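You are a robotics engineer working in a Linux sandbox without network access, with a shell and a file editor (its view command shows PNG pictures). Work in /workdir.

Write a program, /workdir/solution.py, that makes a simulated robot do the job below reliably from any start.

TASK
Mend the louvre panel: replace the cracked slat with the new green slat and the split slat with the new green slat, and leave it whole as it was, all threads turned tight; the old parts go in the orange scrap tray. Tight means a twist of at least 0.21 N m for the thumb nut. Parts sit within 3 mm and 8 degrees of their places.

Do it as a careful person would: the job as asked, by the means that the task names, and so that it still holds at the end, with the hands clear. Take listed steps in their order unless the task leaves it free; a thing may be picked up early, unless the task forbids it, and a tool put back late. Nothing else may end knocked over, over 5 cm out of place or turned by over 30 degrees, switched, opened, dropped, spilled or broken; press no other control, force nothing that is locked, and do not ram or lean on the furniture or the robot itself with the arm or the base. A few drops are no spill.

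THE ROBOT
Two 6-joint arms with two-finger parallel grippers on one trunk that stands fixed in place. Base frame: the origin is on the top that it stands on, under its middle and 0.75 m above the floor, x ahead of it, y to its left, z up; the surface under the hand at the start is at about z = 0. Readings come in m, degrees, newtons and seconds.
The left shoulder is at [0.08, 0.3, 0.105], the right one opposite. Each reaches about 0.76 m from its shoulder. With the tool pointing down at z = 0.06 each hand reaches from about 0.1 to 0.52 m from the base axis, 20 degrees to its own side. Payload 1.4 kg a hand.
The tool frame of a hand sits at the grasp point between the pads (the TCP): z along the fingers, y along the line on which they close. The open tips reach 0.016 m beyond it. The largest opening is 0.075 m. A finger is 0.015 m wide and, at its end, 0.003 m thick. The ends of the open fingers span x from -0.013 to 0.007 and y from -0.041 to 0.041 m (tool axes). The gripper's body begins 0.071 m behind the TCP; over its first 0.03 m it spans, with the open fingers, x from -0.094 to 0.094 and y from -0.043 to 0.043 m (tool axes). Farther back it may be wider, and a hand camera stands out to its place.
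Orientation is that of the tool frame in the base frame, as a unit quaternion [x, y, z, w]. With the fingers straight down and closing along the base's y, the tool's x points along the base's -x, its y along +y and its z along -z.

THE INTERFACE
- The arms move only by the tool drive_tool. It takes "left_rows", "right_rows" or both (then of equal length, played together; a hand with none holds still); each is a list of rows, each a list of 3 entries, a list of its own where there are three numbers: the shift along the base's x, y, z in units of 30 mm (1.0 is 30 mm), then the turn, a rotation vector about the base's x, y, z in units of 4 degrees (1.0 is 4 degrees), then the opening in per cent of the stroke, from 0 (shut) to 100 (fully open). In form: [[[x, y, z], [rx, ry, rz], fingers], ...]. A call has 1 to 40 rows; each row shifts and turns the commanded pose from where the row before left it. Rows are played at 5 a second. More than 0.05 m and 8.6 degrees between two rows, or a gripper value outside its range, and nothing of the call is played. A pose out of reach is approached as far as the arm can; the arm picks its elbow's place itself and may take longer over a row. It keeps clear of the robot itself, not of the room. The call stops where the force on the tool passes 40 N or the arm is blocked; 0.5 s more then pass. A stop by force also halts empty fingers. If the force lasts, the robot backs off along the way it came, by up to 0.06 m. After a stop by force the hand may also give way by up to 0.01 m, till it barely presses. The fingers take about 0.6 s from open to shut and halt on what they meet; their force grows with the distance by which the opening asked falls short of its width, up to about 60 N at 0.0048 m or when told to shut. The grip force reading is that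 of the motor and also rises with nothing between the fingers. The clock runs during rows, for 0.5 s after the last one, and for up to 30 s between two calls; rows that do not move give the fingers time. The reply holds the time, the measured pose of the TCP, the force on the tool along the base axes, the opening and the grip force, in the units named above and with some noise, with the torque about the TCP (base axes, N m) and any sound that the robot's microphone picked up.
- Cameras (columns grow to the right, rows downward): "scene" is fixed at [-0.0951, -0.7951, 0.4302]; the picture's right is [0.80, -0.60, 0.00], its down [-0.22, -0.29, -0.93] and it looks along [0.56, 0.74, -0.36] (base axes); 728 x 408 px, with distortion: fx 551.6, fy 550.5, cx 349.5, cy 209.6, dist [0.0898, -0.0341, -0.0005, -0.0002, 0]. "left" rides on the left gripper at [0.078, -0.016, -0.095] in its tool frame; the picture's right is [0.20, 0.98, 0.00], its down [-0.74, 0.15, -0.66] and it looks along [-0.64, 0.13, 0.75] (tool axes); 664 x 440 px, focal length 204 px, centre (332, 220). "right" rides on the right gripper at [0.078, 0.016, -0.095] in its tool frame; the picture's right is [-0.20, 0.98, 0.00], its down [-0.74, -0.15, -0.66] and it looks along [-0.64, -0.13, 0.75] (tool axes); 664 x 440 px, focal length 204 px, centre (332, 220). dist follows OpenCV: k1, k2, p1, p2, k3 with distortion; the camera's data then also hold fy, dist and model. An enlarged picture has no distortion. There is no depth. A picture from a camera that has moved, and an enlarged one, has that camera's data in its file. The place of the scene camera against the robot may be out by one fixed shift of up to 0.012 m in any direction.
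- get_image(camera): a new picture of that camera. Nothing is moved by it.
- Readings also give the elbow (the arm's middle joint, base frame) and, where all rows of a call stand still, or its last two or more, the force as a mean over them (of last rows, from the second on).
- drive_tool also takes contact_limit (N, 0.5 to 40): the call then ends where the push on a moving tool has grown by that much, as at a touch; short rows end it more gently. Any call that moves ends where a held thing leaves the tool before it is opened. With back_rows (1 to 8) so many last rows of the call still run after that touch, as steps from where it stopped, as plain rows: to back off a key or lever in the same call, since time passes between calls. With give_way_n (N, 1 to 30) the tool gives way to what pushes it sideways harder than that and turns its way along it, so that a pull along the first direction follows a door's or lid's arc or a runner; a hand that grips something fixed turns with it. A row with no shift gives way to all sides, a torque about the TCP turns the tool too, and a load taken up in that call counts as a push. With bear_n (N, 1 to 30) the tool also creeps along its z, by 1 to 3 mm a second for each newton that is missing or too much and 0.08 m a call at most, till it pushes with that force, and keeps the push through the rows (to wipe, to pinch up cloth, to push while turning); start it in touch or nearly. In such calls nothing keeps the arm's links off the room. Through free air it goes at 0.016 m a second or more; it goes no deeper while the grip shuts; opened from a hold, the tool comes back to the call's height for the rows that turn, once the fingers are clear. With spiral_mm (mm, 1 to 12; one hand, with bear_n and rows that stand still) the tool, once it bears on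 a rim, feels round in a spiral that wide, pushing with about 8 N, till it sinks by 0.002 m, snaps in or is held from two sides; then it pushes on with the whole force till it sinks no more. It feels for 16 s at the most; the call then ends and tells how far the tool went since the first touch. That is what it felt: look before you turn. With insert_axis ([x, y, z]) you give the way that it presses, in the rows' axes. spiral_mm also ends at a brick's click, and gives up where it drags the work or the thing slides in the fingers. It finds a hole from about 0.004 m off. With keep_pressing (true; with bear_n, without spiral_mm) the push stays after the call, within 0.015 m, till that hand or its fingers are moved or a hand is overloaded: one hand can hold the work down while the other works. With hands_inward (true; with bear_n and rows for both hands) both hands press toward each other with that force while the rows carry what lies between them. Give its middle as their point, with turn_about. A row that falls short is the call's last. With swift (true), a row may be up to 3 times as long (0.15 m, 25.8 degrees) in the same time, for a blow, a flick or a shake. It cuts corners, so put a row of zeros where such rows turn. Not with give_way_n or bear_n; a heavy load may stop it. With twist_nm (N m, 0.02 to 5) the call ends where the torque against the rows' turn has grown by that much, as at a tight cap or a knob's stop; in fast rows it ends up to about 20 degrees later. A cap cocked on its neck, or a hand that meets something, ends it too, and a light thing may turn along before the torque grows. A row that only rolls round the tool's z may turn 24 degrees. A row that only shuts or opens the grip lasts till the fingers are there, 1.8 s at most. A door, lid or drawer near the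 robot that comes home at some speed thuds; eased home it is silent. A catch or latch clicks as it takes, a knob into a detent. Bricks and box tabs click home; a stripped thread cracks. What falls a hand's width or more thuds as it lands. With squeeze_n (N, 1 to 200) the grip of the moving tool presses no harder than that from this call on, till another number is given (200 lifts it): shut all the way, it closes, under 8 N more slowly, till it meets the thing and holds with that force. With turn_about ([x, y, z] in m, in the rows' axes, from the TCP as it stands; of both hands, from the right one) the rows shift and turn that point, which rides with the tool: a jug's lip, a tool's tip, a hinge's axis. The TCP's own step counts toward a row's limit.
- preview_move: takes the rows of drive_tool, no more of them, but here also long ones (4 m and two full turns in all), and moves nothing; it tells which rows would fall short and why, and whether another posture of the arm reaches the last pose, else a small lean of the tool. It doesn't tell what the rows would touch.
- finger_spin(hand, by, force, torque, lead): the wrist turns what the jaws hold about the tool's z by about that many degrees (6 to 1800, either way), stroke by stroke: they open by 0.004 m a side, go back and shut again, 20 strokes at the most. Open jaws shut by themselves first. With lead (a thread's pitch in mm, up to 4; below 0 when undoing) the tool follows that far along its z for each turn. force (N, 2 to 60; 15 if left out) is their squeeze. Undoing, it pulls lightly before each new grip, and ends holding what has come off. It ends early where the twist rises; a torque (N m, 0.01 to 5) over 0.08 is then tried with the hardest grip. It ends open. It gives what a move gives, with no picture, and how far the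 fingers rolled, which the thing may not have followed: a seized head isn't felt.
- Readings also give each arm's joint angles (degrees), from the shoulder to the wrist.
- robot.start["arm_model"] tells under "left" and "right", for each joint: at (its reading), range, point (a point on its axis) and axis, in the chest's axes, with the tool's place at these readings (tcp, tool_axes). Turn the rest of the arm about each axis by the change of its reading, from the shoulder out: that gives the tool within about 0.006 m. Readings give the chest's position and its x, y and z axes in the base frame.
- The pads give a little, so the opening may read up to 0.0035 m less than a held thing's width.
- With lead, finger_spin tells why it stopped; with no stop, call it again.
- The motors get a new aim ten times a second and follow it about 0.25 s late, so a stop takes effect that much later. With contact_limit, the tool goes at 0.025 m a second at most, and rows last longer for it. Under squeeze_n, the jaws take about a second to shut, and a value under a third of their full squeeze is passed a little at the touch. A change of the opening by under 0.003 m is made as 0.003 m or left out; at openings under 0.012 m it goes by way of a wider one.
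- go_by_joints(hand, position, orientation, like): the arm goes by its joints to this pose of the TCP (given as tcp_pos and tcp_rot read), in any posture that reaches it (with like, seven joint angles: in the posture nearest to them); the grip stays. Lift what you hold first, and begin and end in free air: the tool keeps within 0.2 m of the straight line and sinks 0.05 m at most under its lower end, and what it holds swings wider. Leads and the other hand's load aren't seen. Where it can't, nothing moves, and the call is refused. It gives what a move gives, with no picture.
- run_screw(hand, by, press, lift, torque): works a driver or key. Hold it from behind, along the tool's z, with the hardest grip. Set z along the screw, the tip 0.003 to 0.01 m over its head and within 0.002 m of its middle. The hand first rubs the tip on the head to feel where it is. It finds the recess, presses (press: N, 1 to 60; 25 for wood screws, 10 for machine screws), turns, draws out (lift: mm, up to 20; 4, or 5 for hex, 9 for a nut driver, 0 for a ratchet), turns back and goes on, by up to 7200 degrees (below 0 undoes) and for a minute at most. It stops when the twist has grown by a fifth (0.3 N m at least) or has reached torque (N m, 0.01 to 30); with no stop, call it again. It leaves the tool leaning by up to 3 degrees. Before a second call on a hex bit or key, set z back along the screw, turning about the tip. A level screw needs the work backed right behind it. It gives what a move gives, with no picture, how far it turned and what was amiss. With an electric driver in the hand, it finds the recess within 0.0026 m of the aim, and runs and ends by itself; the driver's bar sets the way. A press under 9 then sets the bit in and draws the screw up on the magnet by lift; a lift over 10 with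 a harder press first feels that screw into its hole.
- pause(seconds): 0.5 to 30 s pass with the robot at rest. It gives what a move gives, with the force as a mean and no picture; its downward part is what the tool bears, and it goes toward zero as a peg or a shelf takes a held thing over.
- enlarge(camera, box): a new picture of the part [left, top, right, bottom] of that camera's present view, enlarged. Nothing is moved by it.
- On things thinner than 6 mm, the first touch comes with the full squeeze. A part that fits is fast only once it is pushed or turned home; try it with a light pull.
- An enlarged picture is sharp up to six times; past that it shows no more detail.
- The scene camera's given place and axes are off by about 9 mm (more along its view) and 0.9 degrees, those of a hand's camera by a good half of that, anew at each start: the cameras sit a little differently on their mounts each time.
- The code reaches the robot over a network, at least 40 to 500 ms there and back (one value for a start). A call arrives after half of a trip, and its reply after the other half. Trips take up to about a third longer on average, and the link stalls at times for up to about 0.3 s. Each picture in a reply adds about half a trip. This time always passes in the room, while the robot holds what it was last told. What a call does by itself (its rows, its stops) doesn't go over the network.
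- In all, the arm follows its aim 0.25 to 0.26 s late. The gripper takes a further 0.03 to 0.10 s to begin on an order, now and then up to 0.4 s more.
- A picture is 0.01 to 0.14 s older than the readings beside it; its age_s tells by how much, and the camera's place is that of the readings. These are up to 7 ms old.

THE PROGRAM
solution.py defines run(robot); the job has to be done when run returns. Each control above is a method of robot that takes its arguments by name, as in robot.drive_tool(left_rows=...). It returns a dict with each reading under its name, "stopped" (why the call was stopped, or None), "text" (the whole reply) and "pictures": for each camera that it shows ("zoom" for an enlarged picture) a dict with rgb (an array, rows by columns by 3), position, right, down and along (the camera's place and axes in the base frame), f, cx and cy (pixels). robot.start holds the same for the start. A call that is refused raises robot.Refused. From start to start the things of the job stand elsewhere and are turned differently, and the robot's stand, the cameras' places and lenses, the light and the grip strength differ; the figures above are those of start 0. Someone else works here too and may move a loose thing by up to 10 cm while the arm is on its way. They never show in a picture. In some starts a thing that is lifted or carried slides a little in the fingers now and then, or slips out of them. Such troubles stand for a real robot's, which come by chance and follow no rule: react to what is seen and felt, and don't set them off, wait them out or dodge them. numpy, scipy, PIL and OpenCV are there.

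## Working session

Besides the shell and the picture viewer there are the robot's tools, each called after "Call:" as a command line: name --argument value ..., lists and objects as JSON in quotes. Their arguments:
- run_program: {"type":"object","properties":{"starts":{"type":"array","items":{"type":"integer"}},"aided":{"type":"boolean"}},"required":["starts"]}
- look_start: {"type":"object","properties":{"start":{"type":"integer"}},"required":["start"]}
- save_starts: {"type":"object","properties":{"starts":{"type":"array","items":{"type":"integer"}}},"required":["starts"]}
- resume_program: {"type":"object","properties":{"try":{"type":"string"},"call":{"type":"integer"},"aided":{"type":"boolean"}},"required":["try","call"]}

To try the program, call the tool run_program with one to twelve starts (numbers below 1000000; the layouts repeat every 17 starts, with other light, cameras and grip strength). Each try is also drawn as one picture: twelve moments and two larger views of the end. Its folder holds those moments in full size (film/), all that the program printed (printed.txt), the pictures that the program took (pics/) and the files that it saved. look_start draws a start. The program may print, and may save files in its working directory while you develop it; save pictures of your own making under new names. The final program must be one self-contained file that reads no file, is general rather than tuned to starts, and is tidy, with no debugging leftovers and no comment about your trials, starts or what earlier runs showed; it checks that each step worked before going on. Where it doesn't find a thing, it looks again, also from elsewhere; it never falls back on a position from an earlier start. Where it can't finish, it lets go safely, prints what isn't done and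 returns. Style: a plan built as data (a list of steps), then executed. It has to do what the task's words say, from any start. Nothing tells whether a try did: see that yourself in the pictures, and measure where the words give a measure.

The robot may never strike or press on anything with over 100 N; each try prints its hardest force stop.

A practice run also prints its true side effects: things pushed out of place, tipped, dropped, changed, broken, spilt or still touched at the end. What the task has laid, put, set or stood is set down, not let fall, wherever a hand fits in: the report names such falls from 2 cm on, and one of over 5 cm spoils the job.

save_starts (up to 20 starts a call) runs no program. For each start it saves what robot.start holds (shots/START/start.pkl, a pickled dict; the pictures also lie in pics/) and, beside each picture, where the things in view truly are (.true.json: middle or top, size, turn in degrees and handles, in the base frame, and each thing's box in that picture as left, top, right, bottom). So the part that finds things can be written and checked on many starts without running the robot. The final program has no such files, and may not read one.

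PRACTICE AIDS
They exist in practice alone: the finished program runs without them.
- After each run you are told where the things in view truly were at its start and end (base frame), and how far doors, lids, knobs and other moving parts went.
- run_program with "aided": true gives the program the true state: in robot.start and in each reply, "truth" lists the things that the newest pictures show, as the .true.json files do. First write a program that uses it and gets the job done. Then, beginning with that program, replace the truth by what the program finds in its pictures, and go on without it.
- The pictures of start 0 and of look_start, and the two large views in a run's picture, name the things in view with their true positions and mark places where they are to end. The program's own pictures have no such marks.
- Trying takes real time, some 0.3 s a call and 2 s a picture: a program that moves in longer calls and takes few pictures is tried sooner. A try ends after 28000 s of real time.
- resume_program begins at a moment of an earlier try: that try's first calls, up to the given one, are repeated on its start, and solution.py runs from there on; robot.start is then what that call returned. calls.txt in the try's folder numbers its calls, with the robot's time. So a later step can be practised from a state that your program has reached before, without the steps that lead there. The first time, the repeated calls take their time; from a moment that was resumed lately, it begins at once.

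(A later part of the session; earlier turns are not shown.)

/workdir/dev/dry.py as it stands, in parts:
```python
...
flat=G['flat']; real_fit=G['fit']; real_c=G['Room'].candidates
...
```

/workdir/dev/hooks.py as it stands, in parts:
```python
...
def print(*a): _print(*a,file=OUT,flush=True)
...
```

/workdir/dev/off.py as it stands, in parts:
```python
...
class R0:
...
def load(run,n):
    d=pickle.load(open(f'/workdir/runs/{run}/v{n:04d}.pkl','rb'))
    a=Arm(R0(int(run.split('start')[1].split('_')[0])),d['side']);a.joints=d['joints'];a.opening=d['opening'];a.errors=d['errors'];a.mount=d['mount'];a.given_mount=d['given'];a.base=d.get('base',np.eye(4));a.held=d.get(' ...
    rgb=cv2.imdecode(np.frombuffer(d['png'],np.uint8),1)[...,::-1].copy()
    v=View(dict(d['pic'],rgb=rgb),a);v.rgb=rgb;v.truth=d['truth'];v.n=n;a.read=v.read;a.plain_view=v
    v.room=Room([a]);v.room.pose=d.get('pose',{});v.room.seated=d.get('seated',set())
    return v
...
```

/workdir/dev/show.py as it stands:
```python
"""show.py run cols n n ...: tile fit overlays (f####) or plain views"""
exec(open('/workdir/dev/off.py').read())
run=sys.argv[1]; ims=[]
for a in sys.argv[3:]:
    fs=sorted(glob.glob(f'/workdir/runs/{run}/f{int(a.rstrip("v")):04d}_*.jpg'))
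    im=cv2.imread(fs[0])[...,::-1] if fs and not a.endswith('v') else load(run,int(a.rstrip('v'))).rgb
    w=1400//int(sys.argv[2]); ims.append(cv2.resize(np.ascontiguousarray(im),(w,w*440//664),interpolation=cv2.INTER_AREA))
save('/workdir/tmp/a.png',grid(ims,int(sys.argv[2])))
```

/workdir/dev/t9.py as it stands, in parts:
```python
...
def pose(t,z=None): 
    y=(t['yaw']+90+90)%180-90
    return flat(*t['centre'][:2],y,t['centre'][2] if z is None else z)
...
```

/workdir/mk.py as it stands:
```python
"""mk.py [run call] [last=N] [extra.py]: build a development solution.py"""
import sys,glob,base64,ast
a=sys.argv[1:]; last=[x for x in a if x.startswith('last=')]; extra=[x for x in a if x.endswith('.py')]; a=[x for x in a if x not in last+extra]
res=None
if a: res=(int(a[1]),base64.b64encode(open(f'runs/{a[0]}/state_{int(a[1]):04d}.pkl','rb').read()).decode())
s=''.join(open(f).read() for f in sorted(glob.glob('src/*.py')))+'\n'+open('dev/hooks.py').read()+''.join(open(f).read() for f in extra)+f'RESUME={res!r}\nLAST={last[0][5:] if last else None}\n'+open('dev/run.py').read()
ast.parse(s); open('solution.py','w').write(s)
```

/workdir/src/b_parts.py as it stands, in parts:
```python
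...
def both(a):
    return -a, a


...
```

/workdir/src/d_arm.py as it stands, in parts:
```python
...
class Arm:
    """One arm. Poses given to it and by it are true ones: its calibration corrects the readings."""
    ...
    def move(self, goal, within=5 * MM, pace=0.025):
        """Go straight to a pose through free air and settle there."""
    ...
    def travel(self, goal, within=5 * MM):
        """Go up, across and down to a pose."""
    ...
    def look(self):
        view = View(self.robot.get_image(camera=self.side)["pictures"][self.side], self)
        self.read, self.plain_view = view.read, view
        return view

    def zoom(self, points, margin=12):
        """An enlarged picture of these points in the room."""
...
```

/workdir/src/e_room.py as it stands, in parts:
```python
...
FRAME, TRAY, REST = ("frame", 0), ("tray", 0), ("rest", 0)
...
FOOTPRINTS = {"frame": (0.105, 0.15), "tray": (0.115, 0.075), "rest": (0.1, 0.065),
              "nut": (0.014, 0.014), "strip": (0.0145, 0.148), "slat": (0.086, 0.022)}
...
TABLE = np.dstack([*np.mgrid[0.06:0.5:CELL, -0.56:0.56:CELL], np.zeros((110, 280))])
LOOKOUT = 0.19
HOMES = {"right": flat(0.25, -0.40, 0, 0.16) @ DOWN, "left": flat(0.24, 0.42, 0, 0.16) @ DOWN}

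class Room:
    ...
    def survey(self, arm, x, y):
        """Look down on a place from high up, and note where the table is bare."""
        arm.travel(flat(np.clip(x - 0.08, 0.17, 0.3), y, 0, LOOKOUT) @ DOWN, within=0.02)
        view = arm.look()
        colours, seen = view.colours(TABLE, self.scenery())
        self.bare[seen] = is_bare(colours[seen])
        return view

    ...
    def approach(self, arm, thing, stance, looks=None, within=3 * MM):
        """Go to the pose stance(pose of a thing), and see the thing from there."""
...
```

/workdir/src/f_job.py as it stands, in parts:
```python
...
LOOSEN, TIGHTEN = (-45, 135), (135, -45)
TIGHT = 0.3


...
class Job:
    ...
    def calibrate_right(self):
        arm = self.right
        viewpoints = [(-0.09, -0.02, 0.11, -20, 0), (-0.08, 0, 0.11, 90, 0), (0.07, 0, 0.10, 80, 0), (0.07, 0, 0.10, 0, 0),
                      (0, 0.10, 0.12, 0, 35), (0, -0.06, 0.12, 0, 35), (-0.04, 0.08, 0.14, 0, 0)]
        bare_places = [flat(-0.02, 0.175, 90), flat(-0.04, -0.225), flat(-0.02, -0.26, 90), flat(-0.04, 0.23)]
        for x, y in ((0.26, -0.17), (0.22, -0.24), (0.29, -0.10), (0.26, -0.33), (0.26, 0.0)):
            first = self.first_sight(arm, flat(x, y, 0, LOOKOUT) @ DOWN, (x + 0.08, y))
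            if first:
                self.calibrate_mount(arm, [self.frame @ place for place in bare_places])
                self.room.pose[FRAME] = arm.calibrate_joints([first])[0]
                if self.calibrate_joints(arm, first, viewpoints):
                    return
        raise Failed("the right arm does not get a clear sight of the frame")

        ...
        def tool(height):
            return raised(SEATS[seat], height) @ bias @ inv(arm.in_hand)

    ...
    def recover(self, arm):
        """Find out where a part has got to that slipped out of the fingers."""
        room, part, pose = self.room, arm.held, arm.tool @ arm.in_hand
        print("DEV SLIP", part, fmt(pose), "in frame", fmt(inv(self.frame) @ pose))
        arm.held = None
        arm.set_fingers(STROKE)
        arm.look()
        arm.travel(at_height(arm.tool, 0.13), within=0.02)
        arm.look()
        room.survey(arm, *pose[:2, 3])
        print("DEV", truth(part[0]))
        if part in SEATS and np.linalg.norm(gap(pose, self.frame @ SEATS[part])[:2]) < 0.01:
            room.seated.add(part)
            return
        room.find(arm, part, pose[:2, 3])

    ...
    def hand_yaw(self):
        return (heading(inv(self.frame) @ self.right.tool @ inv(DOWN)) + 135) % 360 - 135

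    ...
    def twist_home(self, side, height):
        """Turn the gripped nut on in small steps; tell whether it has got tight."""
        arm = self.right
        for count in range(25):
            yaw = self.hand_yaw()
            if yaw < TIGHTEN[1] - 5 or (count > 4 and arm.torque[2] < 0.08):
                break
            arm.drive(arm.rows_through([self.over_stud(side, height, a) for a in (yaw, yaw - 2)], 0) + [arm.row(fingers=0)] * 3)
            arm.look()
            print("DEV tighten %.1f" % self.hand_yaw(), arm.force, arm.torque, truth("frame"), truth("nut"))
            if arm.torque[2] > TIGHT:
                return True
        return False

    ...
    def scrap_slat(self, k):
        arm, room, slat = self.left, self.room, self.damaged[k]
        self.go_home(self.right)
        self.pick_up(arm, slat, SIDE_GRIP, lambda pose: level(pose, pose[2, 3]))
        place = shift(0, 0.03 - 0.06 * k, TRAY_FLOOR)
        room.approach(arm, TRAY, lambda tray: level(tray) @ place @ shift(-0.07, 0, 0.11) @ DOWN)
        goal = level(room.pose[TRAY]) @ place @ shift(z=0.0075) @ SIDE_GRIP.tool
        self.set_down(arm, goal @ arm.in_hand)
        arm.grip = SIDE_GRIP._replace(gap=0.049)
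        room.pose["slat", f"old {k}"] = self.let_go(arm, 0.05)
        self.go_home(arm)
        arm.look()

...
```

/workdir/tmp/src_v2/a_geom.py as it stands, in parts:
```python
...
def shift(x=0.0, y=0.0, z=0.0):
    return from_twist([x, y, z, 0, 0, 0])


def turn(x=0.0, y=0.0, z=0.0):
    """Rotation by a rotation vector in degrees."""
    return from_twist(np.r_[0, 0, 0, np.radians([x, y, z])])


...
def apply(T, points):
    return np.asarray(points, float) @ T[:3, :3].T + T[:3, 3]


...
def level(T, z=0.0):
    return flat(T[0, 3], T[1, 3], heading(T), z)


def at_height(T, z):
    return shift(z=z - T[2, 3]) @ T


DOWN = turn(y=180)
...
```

```bash
cd /workdir && python3 dev/show.py 015_start12 2 348 350 352 358 && cp tmp/a.png tmp/b.png && sed -n '/=== step 17/,$p' runs/015_start2/out.txt | grep -E "tighten|stroke 1[12]|stopped" | cut -c1-230; head -c 1500 runs/015_start10/calls.txt | tail -5; grep -n "leant" runs/*/out.txt | head
```

```text
=== step 17 tighten the far nut: call 766, clock 1048, real 1572
DEV stroke 11 -43.8 [ 0.2  -0.11  0.09] [([0.189, -0.139, 0.007], 84.0, 0), ([0.437, -0.169, 0.044], 95.0, 0)]
   #822 drive_tool stopped in row 4 (right hand): the torque grew by the amount asked; the commanded pose is now the measured one
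DEV stroke 12 128.2 [ 0.07 -0.17  0.01] [([0.189, -0.139, 0.007], 84.0, 0), ([0.437, -0.169, 0.044], 88.0, 0)]
DEV tighten 127.7 [-0.8 -0.6  0.7] [-0.11  0.1   0.12] [([0.352, -0.173, 0.025], -87.0, 0)] [([0.189, -0.139, 0.007], 84.0, 0), ([0.437, -0.169, 0.044], 87.0, 0)]
DEV tighten 126.0 [-0.2  0.1  0.2] [-0.05  0.05  0.13] [([0.352, -0.173, 0.025], -87.0, 0)] [([0.189, -0.139, 0.007], 84.0, 0), ([0.437, -0.169, 0.044], 86.0, 0)]
DEV tighten 124.1 [-0.3 -0.2  0. ] [-0.03  0.05  0.12] [([0.352, -0.173, 0.025], -87.0, 0)] [([0.189, -0.139, 0.007], 84.0, 0), ([0.437, -0.169, 0.044], 84.0, 0)]
DEV tighten 122.1 [-0.8 -0.6  0.7] [-0.17  0.17  0.13] [([0.352, -0.173, 0.025], -87.0, 0)] [([0.189, -0.139, 0.007], 84.0, 0), ([0.437, -0.169, 0.044], 82.0, 0)]
DEV tighten 120.2 [-0.7 -0.6  0.6] [-0.11  0.2   0.14] [([0.352, -0.173, 0.025], -87.0, 0)] [([0.189, -0.139, 0.007], 84.0, 0), ([0.437, -0.169, 0.044], 80.0, 0)]
DEV tighten 118.4 [0.2 0.8 0.4] [-0.13  0.21  0.17] [([0.352, -0.173, 0.025], -87.0, 0)] [([0.189, -0.139, 0.007], 84.0, 0), ([0.437, -0.169, 0.044], 78.0, 0)]
DEV tighten 116.7 [-0.2 -0.3  0.1] [-0.1   0.3   0.25] [([0.352, -0.173, 0.025], -87.0, 0)] [([0.189, -0.139, 0.007], 84.0, 0), ([0.437, -0.169, 0.044], 76.0, 0)]
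DEV tighten 114.8 [-0.4  0.4 -0.1] [-0.12  0.27  0.25] [([0.352, -0.173, 0.025], -87.0, 0)] [([0.189, -0.139, 0.007], 84.0, 0), ([0.437, -0.169, 0.044], 75.0, 0)]
DEV tighten 113.2 [ 0.5 -0.4 -0.1] [-0.1   0.33  0.25] [([0.352, -0.173, 0.025], -87.0, 0)] [([0.189, -0.139, 0.007], 84.0, 0), ([0.437, -0.169, 0.044], 73.0, 0)]
DEV tighten 111.2 [-0.4 -2.2 -0.8] [-0.05  0.2   0.33] [([0.352, -0.173, 0.025], -87.0, 0)] [([0.189, -0.139, 0.007], 84.0, 0), ([0.437, -0.169, 0.044], 72.0, 0)]
=== step 19 tighten the near nut: call 881, clock 1261, real 2100
DEV stroke 11 -44.0 [ 0.15 -0.26  0.06] [([0.255, -0.178, 0.044], 96.0, 0), ([0.435, -0.169, 0.044], 72.0, 0)]
   #934 drive_tool stopped in row 4 (right hand): the torque grew by the amount asked; the commanded pose is now the measured one
DEV stroke 12 122.9 [-0.02 -0.19 -0.01] [([0.255, -0.178, 0.044], 84.0, 0), ([0.435, -0.169, 0.044], 72.0, 0)]
DEV tighten 122.2 [ 0.5 -0.3  0.4] [-0.12  0.26  0.06] [([0.35, -0.173, 0.025], -87.0, 0)] [([0.255, -0.178, 0.044], 83.0, 0), ([0.435, -0.169, 0.044], 72.0, 0)]
DEV tighten 120.5 [-0.3  0.2  0.7] [-0.11  0.33  0.08] [([0.35, -0.173, 0.025], -87.0, 0)] [([0.255, -0.178, 0.044], 81.0, 0), ([0.435, -0.169, 0.044], 72.0, 0)]
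DEV tighten 118.8 [ 1.2 -0.1  0.1] [-0.17  0.35  0.12] [([0.35, -0.173, 0.025], -87.0, 0)] [([0.255, -0.178, 0.044], 80.0, 0), ([0.435, -0.169, 0.044], 72.0, 0)]
DEV tighten 116.7 [1.  0.8 0.6] [-0.1   0.46  0.1 ] [([0.35, -0.173, 0.025], -87.0, 0)] [([0.255, -0.178, 0.044], 78.0, 0), ([0.435, -0.169, 0.044], 72.0, 0)]
DEV tighten 114.9 [0.3 0.3 0.6] [-0.04  0.14  0.14] [([0.35, -0.173, 0.025], -87.0, 0)] [([0.255, -0.178, 0.044], 76.0, 0), ([0.435, -0.169, 0.044], 72.0, 0)]
DEV tighten 113.2 [ 0.6 -0.1  0.3] [-0.06  0.13  0.2 ] [([0.35, -0.173, 0.025], -87.0, 0)] [([0.255, -0.178, 0.044], 74.0, 0), ([0.435, -0.169, 0.044], 72.0, 0)]
DEV tighten 111.3 [-0.3 -1.4  0.6] [-0.06  0.15  0.23] [([0.35, -0.173, 0.025], -87.0, 0)] [([0.255, -0.178, 0.044], 72.0, 0), ([0.435, -0.169, 0.044], 72.0, 0)]
DEV tighten 109.4 [ 0.4  0.3 -0.6] [-0.08  0.2   0.29] [([0.35, -0.173, 0.025], -87.0, 0)] [([0.255, -0.178, 0.044], 71.0, 0), ([0.435, -0.169, 0.044], 72.0, 0)]
DEV tighten 108.3 [ 0.8 -0.1  1.8] [-0.06  0.44  0.26] [([0.35, -0.173, 0.025], -87.0, 0)] [([0.255, -0.178, 0.044], 69.0, 0), ([0.434, -0.169, 0.044], 72.0, 0)]
DEV tighten 106.2 [0.7 0.3 0.9] [-0.04  0.11  0.34] [([0.35, -0.173, 0.025], -87.0, 0)] [([0.255, -0.178, 0.044], 68.0, 0), ([0.435, -0.169, 0.044], 72.0, 0)]
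70 121.4 s drive_tool
71 121.7 s get_image
72 123.3 s drive_tool
73 126.7 s drive_tool
7runs/015_start10/out.txt:127:   #365 drive_tool the left upper arm leant on something, up to 4 N
```

View /workdir/tmp/b.png

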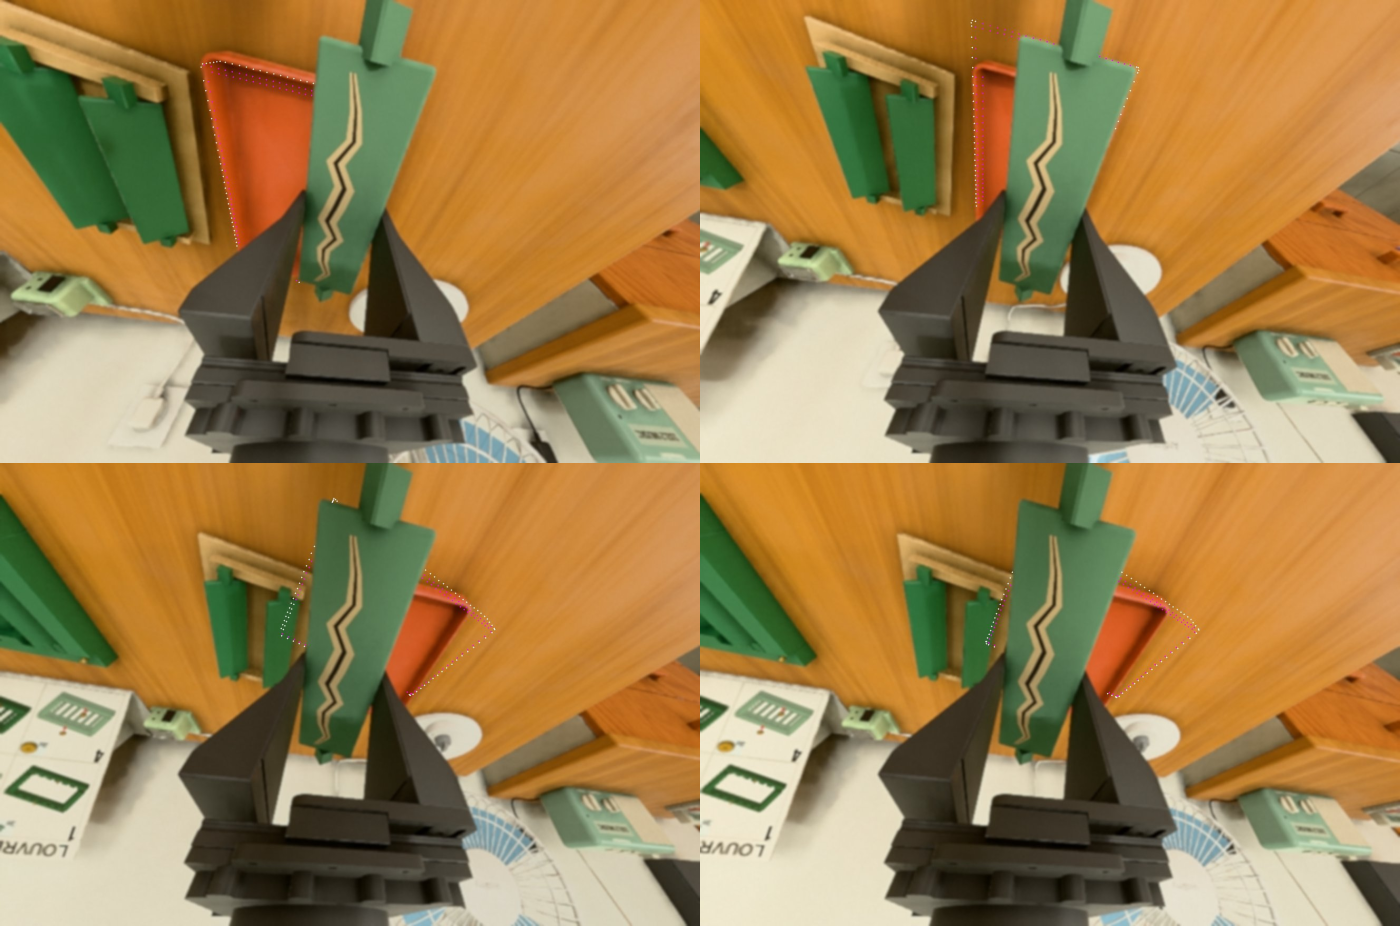

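```bash
cd /workdir && for r in 015_start7 015_start2 013_start2 013_start7; do echo == $r; grep -n -i -B3 -A1 -E "left the|leaves|lost|slip|thud" runs/$r/log.txt | cut -c1-330 | head -40; done; grep -E "^#36[3-6]" runs/015_start10/log.txt | cut -c1-250
```

```text
== 015_start7
529-#657 t=950.5 right n=3 {} pos [ 249.9 -458.1   19.5] F [0.8, 0.2, 0.3] T [0.01, 0.0, -0.02] open 38.1 grip 0 
530-#658 t=951.7 right n=2 {} pos [ 250.  -458.6   19.4] F [0.7, 0.3, 0.4] T [0.0, -0.01, -0.02] open 28.2 grip 50 
531-#659 t=954.6 right n=11 {'contact_limit': 9.0} pos [ 249.2 -458.3   56.6] F [0.2, -0.3, -0.5] T [0.02, 0.0, -0.01] open 28.2 grip 50 
532:#662 t=956.6 right n=3 {} pos [ 249.9 -459.5   96.9] F [-0.1, 1.1, -0.2] T [0.01, 0.03, -0.02] open 0.0 grip 38 stopped in row 3 (right hand): the held thing left the tool; the commanded pose is now the measured one
533-#663 t=958.0 right n=2 {} pos [ 250.  -459.2   96.9] F [-0.1, -0.8, 0.6] T [0.01, -0.02, -0.02] open 75.0 grip 0 
--
587-#735 t=1039.7 right n=2 {} pos [ 455.9 -414.9   18.7] F [0.6, -0.1, 0.3] T [0.01, 0.01, 0.02] open 38.1 grip 0 
588-#736 t=1041.0 right n=2 {} pos [ 455.7 -414.9   18.3] F [0.7, -0.4, 0.7] T [0.0, 0.0, -0.02] open 26.7 grip 50 
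589-#737 t=1042.8 right n=6 {'contact_limit': 9.0} pos [ 454.3 -414.6   33.1] F [-0.4, 0.3, -1.1] T [0.01, 0.03, 0.02] open 26.7 grip 50 
590:#740 t=1044.9 right n=3 {} pos [ 456.2 -415.9   80. ] F [1.6, 0.6, -1.0] T [-0.02, 0.02, -0.03] open 0.0 grip 38 stopped in row 3 (right hand): the held thing left the tool; the commanded pose is now the measured one
591-#741 t=1046.3 right n=2 {} pos [ 456.3 -415.4   80.4] F [-0.3, 0.0, -0.2] T [0.0, -0.03, 0.0] open 75.0 grip 0 
== 015_start2
259-#338 t=507.8 left n=2 {} pos [314.5  50.6  17.7] F [1.5, -1.2, 3.6] T [0.08, -0.01, -0.02] open 59.7 grip 0 
260-#339 t=508.6 left n=1 {} pos [314.6  51.   17.8] F [0.4, -0.6, 1.5] T [0.06, 0.01, 0.0] open 59.7 grip 0 
261-#340 t=509.8 left n=2 {} pos [314.4  52.   17.5] F [-0.9, 0.3, 0.3] T [-0.03, -0.02, 0.01] open 42.9 grip 58 
262:#341 t=512.8 left n=11 {'contact_limit': 9.0} pos [313.   52.4  54.3] F [2.4, -1.3, -0.1] T [-0.02, 0.0, -0.03] open 0.0 grip 44 stopped in row 11 (left hand): the held thing left the tool; the commanded pose is now the measured one
263-#342 t=514.2 left n=2 {} pos [313.1  52.6  54.2] F [0.7, 0.1, 0.2] T [-0.05, -0.05, 0.0] open 74.9 grip 0 
== 013_start2
65-#97 t=181.2 right n=2 {} pos [ 254.9 -177.3   67. ] F [0.8, 0.7, 0.2] T [0.02, -0.01, 0.01] open 38.0 grip 0 
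66-#98 t=182.4 right n=2 {} pos [ 254.9 -177.4   67. ] F [0.3, 0.7, -0.3] T [-0.01, -0.04, -0.03] open 26.2 grip 57 
67-#99 t=184.0 right n=5 {'contact_limit': 5} pos [ 254.  -178.1   79.4] F [0.8, 1.0, -0.5] T [-0.03, -0.03, 0.0] open 26.2 grip 58 
68:#102 t=185.8 right n=3 {} pos [ 253.8 -177.2  110.4] F [0.3, -1.1, -0.8] T [-0.01, -0.08, -0.02] open 0.0 grip 43 stopped in row 3 (right hand): the held thing left the tool; the commanded pose is now the measured one
69-#103 t=187.2 right n=2 {} pos [ 254.1 -177.3  110.3] F [-0.3, -0.1, 0.4] T [0.0, 0.04, 0.02] open 74.9 grip 0 
--
166-#222 t=433.5 right n=2 {} pos [ 434.2 -170.9   66.8] F [0.7, 0.3, 0.8] T [0.01, 0.0, -0.01] open 26.2 grip 58 
167-#223 t=435.1 right n=5 {'contact_limit': 5} pos [ 433.4 -170.9   79. ] F [1.8, 0.9, 0.0] T [0.01, -0.05, -0.01] open 26.2 grip 58 
168-#226 t=436.8 right n=3 {} pos [ 433.4 -171.9  112.6] F [0.0, 0.3, -0.9] T [-0.01, 0.03, -0.01] open 26.2 grip 58 
169:#227 t=438.5 right n=16 {} pos [324.  -76.4 111.9] F [3.0, 1.1, 0.8] T [0.02, 0.03, 0.02] open 0.0 grip 43 stopped in row 7 (right hand): the held thing left the tool; the commanded pose is now the measured one
170-#228 t=440.0 right n=2 {} pos [323.7 -76.6 111.6] F [-0.4, 0.1, 0.2] T [0.01, 0.06, 0.02] open 74.9 grip 0 
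== 013_start7
#363 t=593.0 left n=5 {} pos [189.1 378.  187.2] F [0.0, 0.7, -0.7] T [-0.01, -0.02, 0.01] open 43.2 grip 51 
#365 t=595.5 left n=4 {} pos [173.8 312.  191.5] F [2.0, 1.6, 2.0] T [0.01, 0.13, -0.12] open 43.2 grip 51 the left upper arm leant on something, up to 4 N
```

```bash
cd /workdir && python3 - <<'E'
import pickle
d=pickle.load(open('runs/015_start7/v0748.pkl','rb')); 
for t in d['truth'][:3]: print(t)
E
cat dev/dry.py | head -60; python3 dev/show.py 015_start7 2 748v 753 756 769
```

```text
{'name': 'green louvre frame', 'centre': [0.335, -0.173, 0.025], 'size': [0.3, 0.221, 0.049], 'yaw': -102.0, 'tilt': 0, 'foot_top_z': [0.0, 0.049]}
{'name': 'green slat', 'centre': [0.351, -0.074, 0.021], 'size': [0.033, 0.172, 0.038], 'yaw': -102.0, 'tilt': 0, 'foot_top_z': [0.002, 0.04]}
{'name': 'green slat', 'centre': [0.317, -0.23, 0.021], 'size': [0.033, 0.172, 0.038], 'yaw': -102.0, 'tilt': 0, 'foot_top_z': [0.002, 0.04]}
"""dry run of solution.py against a fake robot (catches plain programming errors only)"""
import os,sys,pickle,numpy as np
from scipy.spatial.transform import Rotation as Ro
os.makedirs('/workdir/tmp/dry',exist_ok=True); os.chdir('/workdir/tmp/dry')
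G={'__name__':'sol'}; exec(compile(open('/workdir/solution.py').read(),'/workdir/solution.py','exec'),G)
class Fake:
    class Refused(Exception): pass
    def __init__(s):
        s.start=pickle.load(open('/workdir/shots/0/start.pkl','rb')); s.arms={k:G['Arm'](s,k) for k in('left','right')}; s.t=0; s.n=0
    def reply(s,stopped=None):
        r={'text':'','stopped':stopped,'clock':s.t,'pictures':{}}
        for k,a in s.arms.items():
            r[k+'_tcp_pos']=list(a.read[:3,3]); r[k+'_tcp_rot']=list(Ro.from_matrix(a.read[:3,:3]).as_quat())
            r[k+'_joint angles']=list(np.degrees(np.insert(a.joints,2,0))); r[k+'_opening']=a.opening; r[k+'_ft_force']=[0,0,0]; r[k+'_torque']=[0,0,.35 if s.tight else 0]; r[k+'_grasp_force']=0
        return r
    tight=False
    def drive_tool(s,left_rows=None,right_rows=None,**o):
        for k,rows in(('left',left_rows),('right',right_rows)):
            if not rows: continue
            a=s.arms[k]; assert 1<=len(rows)<=40,len(rows)
            for p,r,f in rows:
                m=3 if o.get('swift') else 1
                assert np.linalg.norm(p)*.03<=.05*m and (np.linalg.norm(r)*4<=8.6*m) and 0<=f<=100,(p,r,f)
                T=a.read.copy(); T[:3,3]+=np.array(p)*.03; T[:3,:3]=Ro.from_rotvec(np.radians(4)*np.array(r)).as_matrix()@T[:3,:3]
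                a.joints,got=a.solve(T); a.read=T if G['distance'](T,got)<.001 else got; s.t+=.2
                if f>0: a.opening=f*.075/100; a.pre=a.opening; s.tight=False
                else: a.opening={16:.005,60:.042}.get(round(a.pre*1000),.0275)
        s.t+=.7
        if 'twist_nm' in o: s.tight=True; return s.reply('twist')
        return s.reply()
    def pic(s,k):
        a=s.arms[k]; C=a.read@a.mount; p=dict(s.start['pictures'][k]); p.update(position=C[:3,3],right=C[:3,0],down=C[:3,1],along=C[:3,2]); return p
    def get_image(s,camera): r=s.reply(); r['pictures']={camera:s.pic(camera)}; return r
    def enlarge(s,camera,box): r=s.reply(); r['pictures']={'zoom':s.pic(camera)}; return r
    def pause(s,seconds): return s.reply()
    def finger_spin(s,**k): s.tight=True; return s.reply('twist')
flat=G['flat']; real_fit=G['fit']; real_c=G['Room'].candidates
def fit(views,solids,guess,*a,**k):
    if np.random.rand()<.1: real_fit(views,solids,guess,*a,**k)
    return guess,.9
G['fit']=fit
def cand(self,view,thing,look,around,reach,count=4):
    real_c(self,view,thing,look,around,reach,count)
    P={('frame',0):flat(.354,-.163,7),('tray',0):flat(.326,.365,-2),('slat','new 0'):flat(.318,.15,-14,.03),('slat','new 1'):flat(.333,.21,-14,.03)}
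    return [(.9,P.get(thing,self.pose.get(thing)))]
G['Room'].candidates=cand
real_m=G['Arm'].calibrate_mount
G['Arm'].calibrate_mount=lambda s:(s.look(),True)[1]
G['is_bare0']=G['is_bare']; G['is_bare']=lambda c:G['is_bare0'](c)|True
fd=G['Job'].find_damage
def find_damage(job):
    try: fd(job)
    except G['Failed']: pass
    job.damaged=[('slat',4),('slat',1)]
G['PLAN'][:]=[(n,find_damage if f is fd else f,*a) for n,f,*a in G['PLAN']]
f=Fake(); G['run'](f); print('dry run ended, clock',f.t)
```

View /workdir/tmp/a.png

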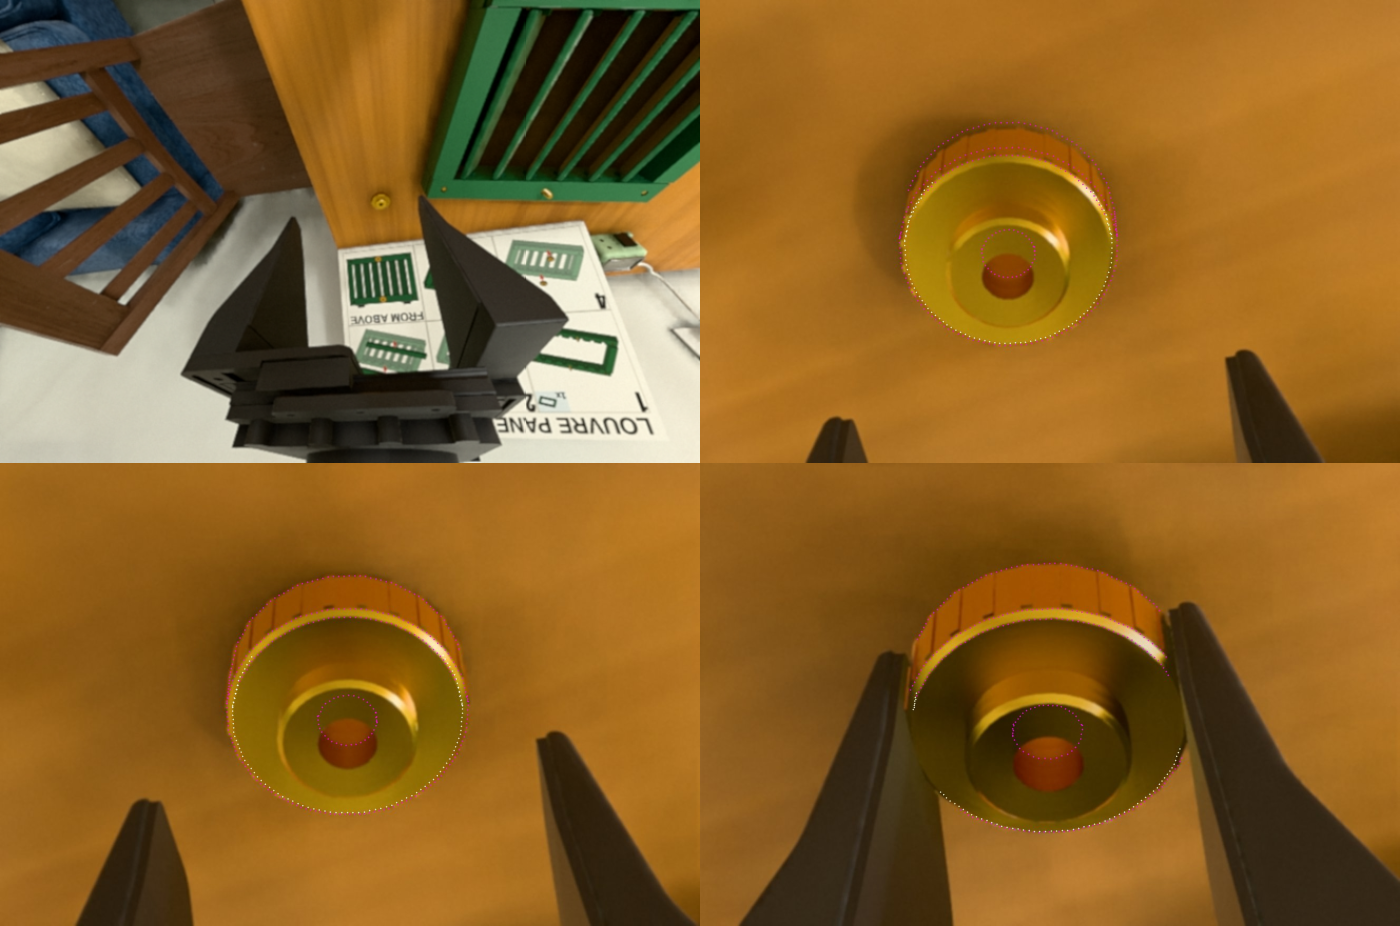

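```bash
cd /workdir && python3 - <<'E'
p='src/f_job.py'; s=open(p).read()
s=s.replace("""        room.approach(arm, TRAY, lambda tray: level(tray) @ place @ shift(-0.07, 0, 0.11) @ DOWN)
""","""        room.approach(arm, TRAY, lambda tray: flat(tray[0, 3] - 0.05, tray[1, 3] - 0.18, 0, 0.14) @ DOWN, within=0.01)
""")
s=s.replace("""        arm = self.right
        for count in range(25):
            yaw = self.hand_yaw()
            if yaw < TIGHTEN[1] - 5 or (count > 4 and arm.torque[2] < 0.08):
                break
""","""        arm, twists = self.right, [0]
        for count in range(25):
            yaw = self.hand_yaw()
            if yaw < TIGHTEN[1] - 5 or (count > 4 and np.mean(twists[-3:]) < 0.08):
                break
""")
s=s.replace("""            if arm.torque[2] > TIGHT:
""","""            twists.append(arm.torque[2])
            if np.mean(twists[-2:]) > TIGHT:
""").replace("TIGHT = 0.3\n","TIGHT = 0.33\n")
s=s.replace("""        arm.travel(at_height(arm.tool, 0.13), within=0.02)
        arm.look()
        room.survey(arm, *pose[:2, 3])
""","""        arm.move(at_height(arm.tool, max(0.13, arm.tool[2, 3])), within=0.02)
        for yaw, roll in ((0, 25), (0, -15), (80, 0)):
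            arm.travel(flat(pose[0, 3] - 0.02, pose[1, 3]) @ turn(x=roll) @ flat(0, 0, yaw, 0.15) @ DOWN, within=0.02)
            arm.look()
            half = np.add(FOOTPRINTS[part[0]], 0.05)
            arm.zoom(apply(level(pose, 0.02), [(x, y, 0) for x in both(half[0]) for y in both(half[1])]))
""")
open(p,'w').write(s)
p='src/e_room.py'; s=open(p).read()
s=s.replace("""        arm.travel(flat(np.clip(x - 0.08, 0.17, 0.3), y, 0, LOOKOUT) @ DOWN, within=0.02)
""","""        shoulder_x, shoulder_y = arm.pivots[0, :2]
        nearest = max(0.17, shoulder_x + np.sqrt(max(ELBOW_ROOM ** 2 - (y - shoulder_y) ** 2, 0)))
        arm.travel(flat(np.clip(x - 0.08, nearest, 0.3), y, 0, LOOKOUT) @ DOWN, within=0.02)
""").replace("LOOKOUT = 0.19\n","LOOKOUT, ELBOW_ROOM = 0.19, 0.16\n")
open(p,'w').write(s)
E
python3 mk.py; python3 dev/dry.py 2>&1 | tail -3; grep -i -E "spot|fail|error" tmp/dry/out.txt | head; python3 - <<'E'
exec(open('/workdir/dev/off.py').read())
a=Arm(R0(7),'left'); print(a.pivots, a.axes, np.degrees(a.limits))
E
```

```text
dry run ended, clock 914.0000000000459
DEV spot [196.0 -144.0 0.0 | 0.00 0.00 7.00]
DEV spot [460.0 -416.0 0.0 | 0.00 0.00 7.00]
DEV spot [268.0 -456.0 0.0 | 0.00 0.00 -90.00]
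DEV spot [268.0 -384.0 0.0 | -0.00 -0.00 -98.00]
DEV spot [236.0 40.0 0.0 | 0.00 0.00 7.00]
DEV spot [236.0 40.0 0.0 | 0.00 0.00 7.00]
[[0.0599 0.2998 0.0642]
 [0.0799 0.2996 0.1051]
 [0.1949 0.2988 0.3428]
 [0.4469 0.2969 0.353 ]
 [0.4845 0.2967 0.278 ]
 [0.4441 0.2969 0.2438]] [[ 0.      0.     -1.    ]
 [ 0.0074  1.      0.    ]
 [ 0.0074  1.      0.    ]
 [ 0.0074  1.      0.    ]
 [ 0.9996 -0.0074 -0.0259]
 [ 0.0259  0.0026  0.9997]] [[-148.  173.]
 [ -88.  118.]
 [   2.  175.]
 [ -88.   88.]
 [   2.  178.]
 [-118.  118.]]
```

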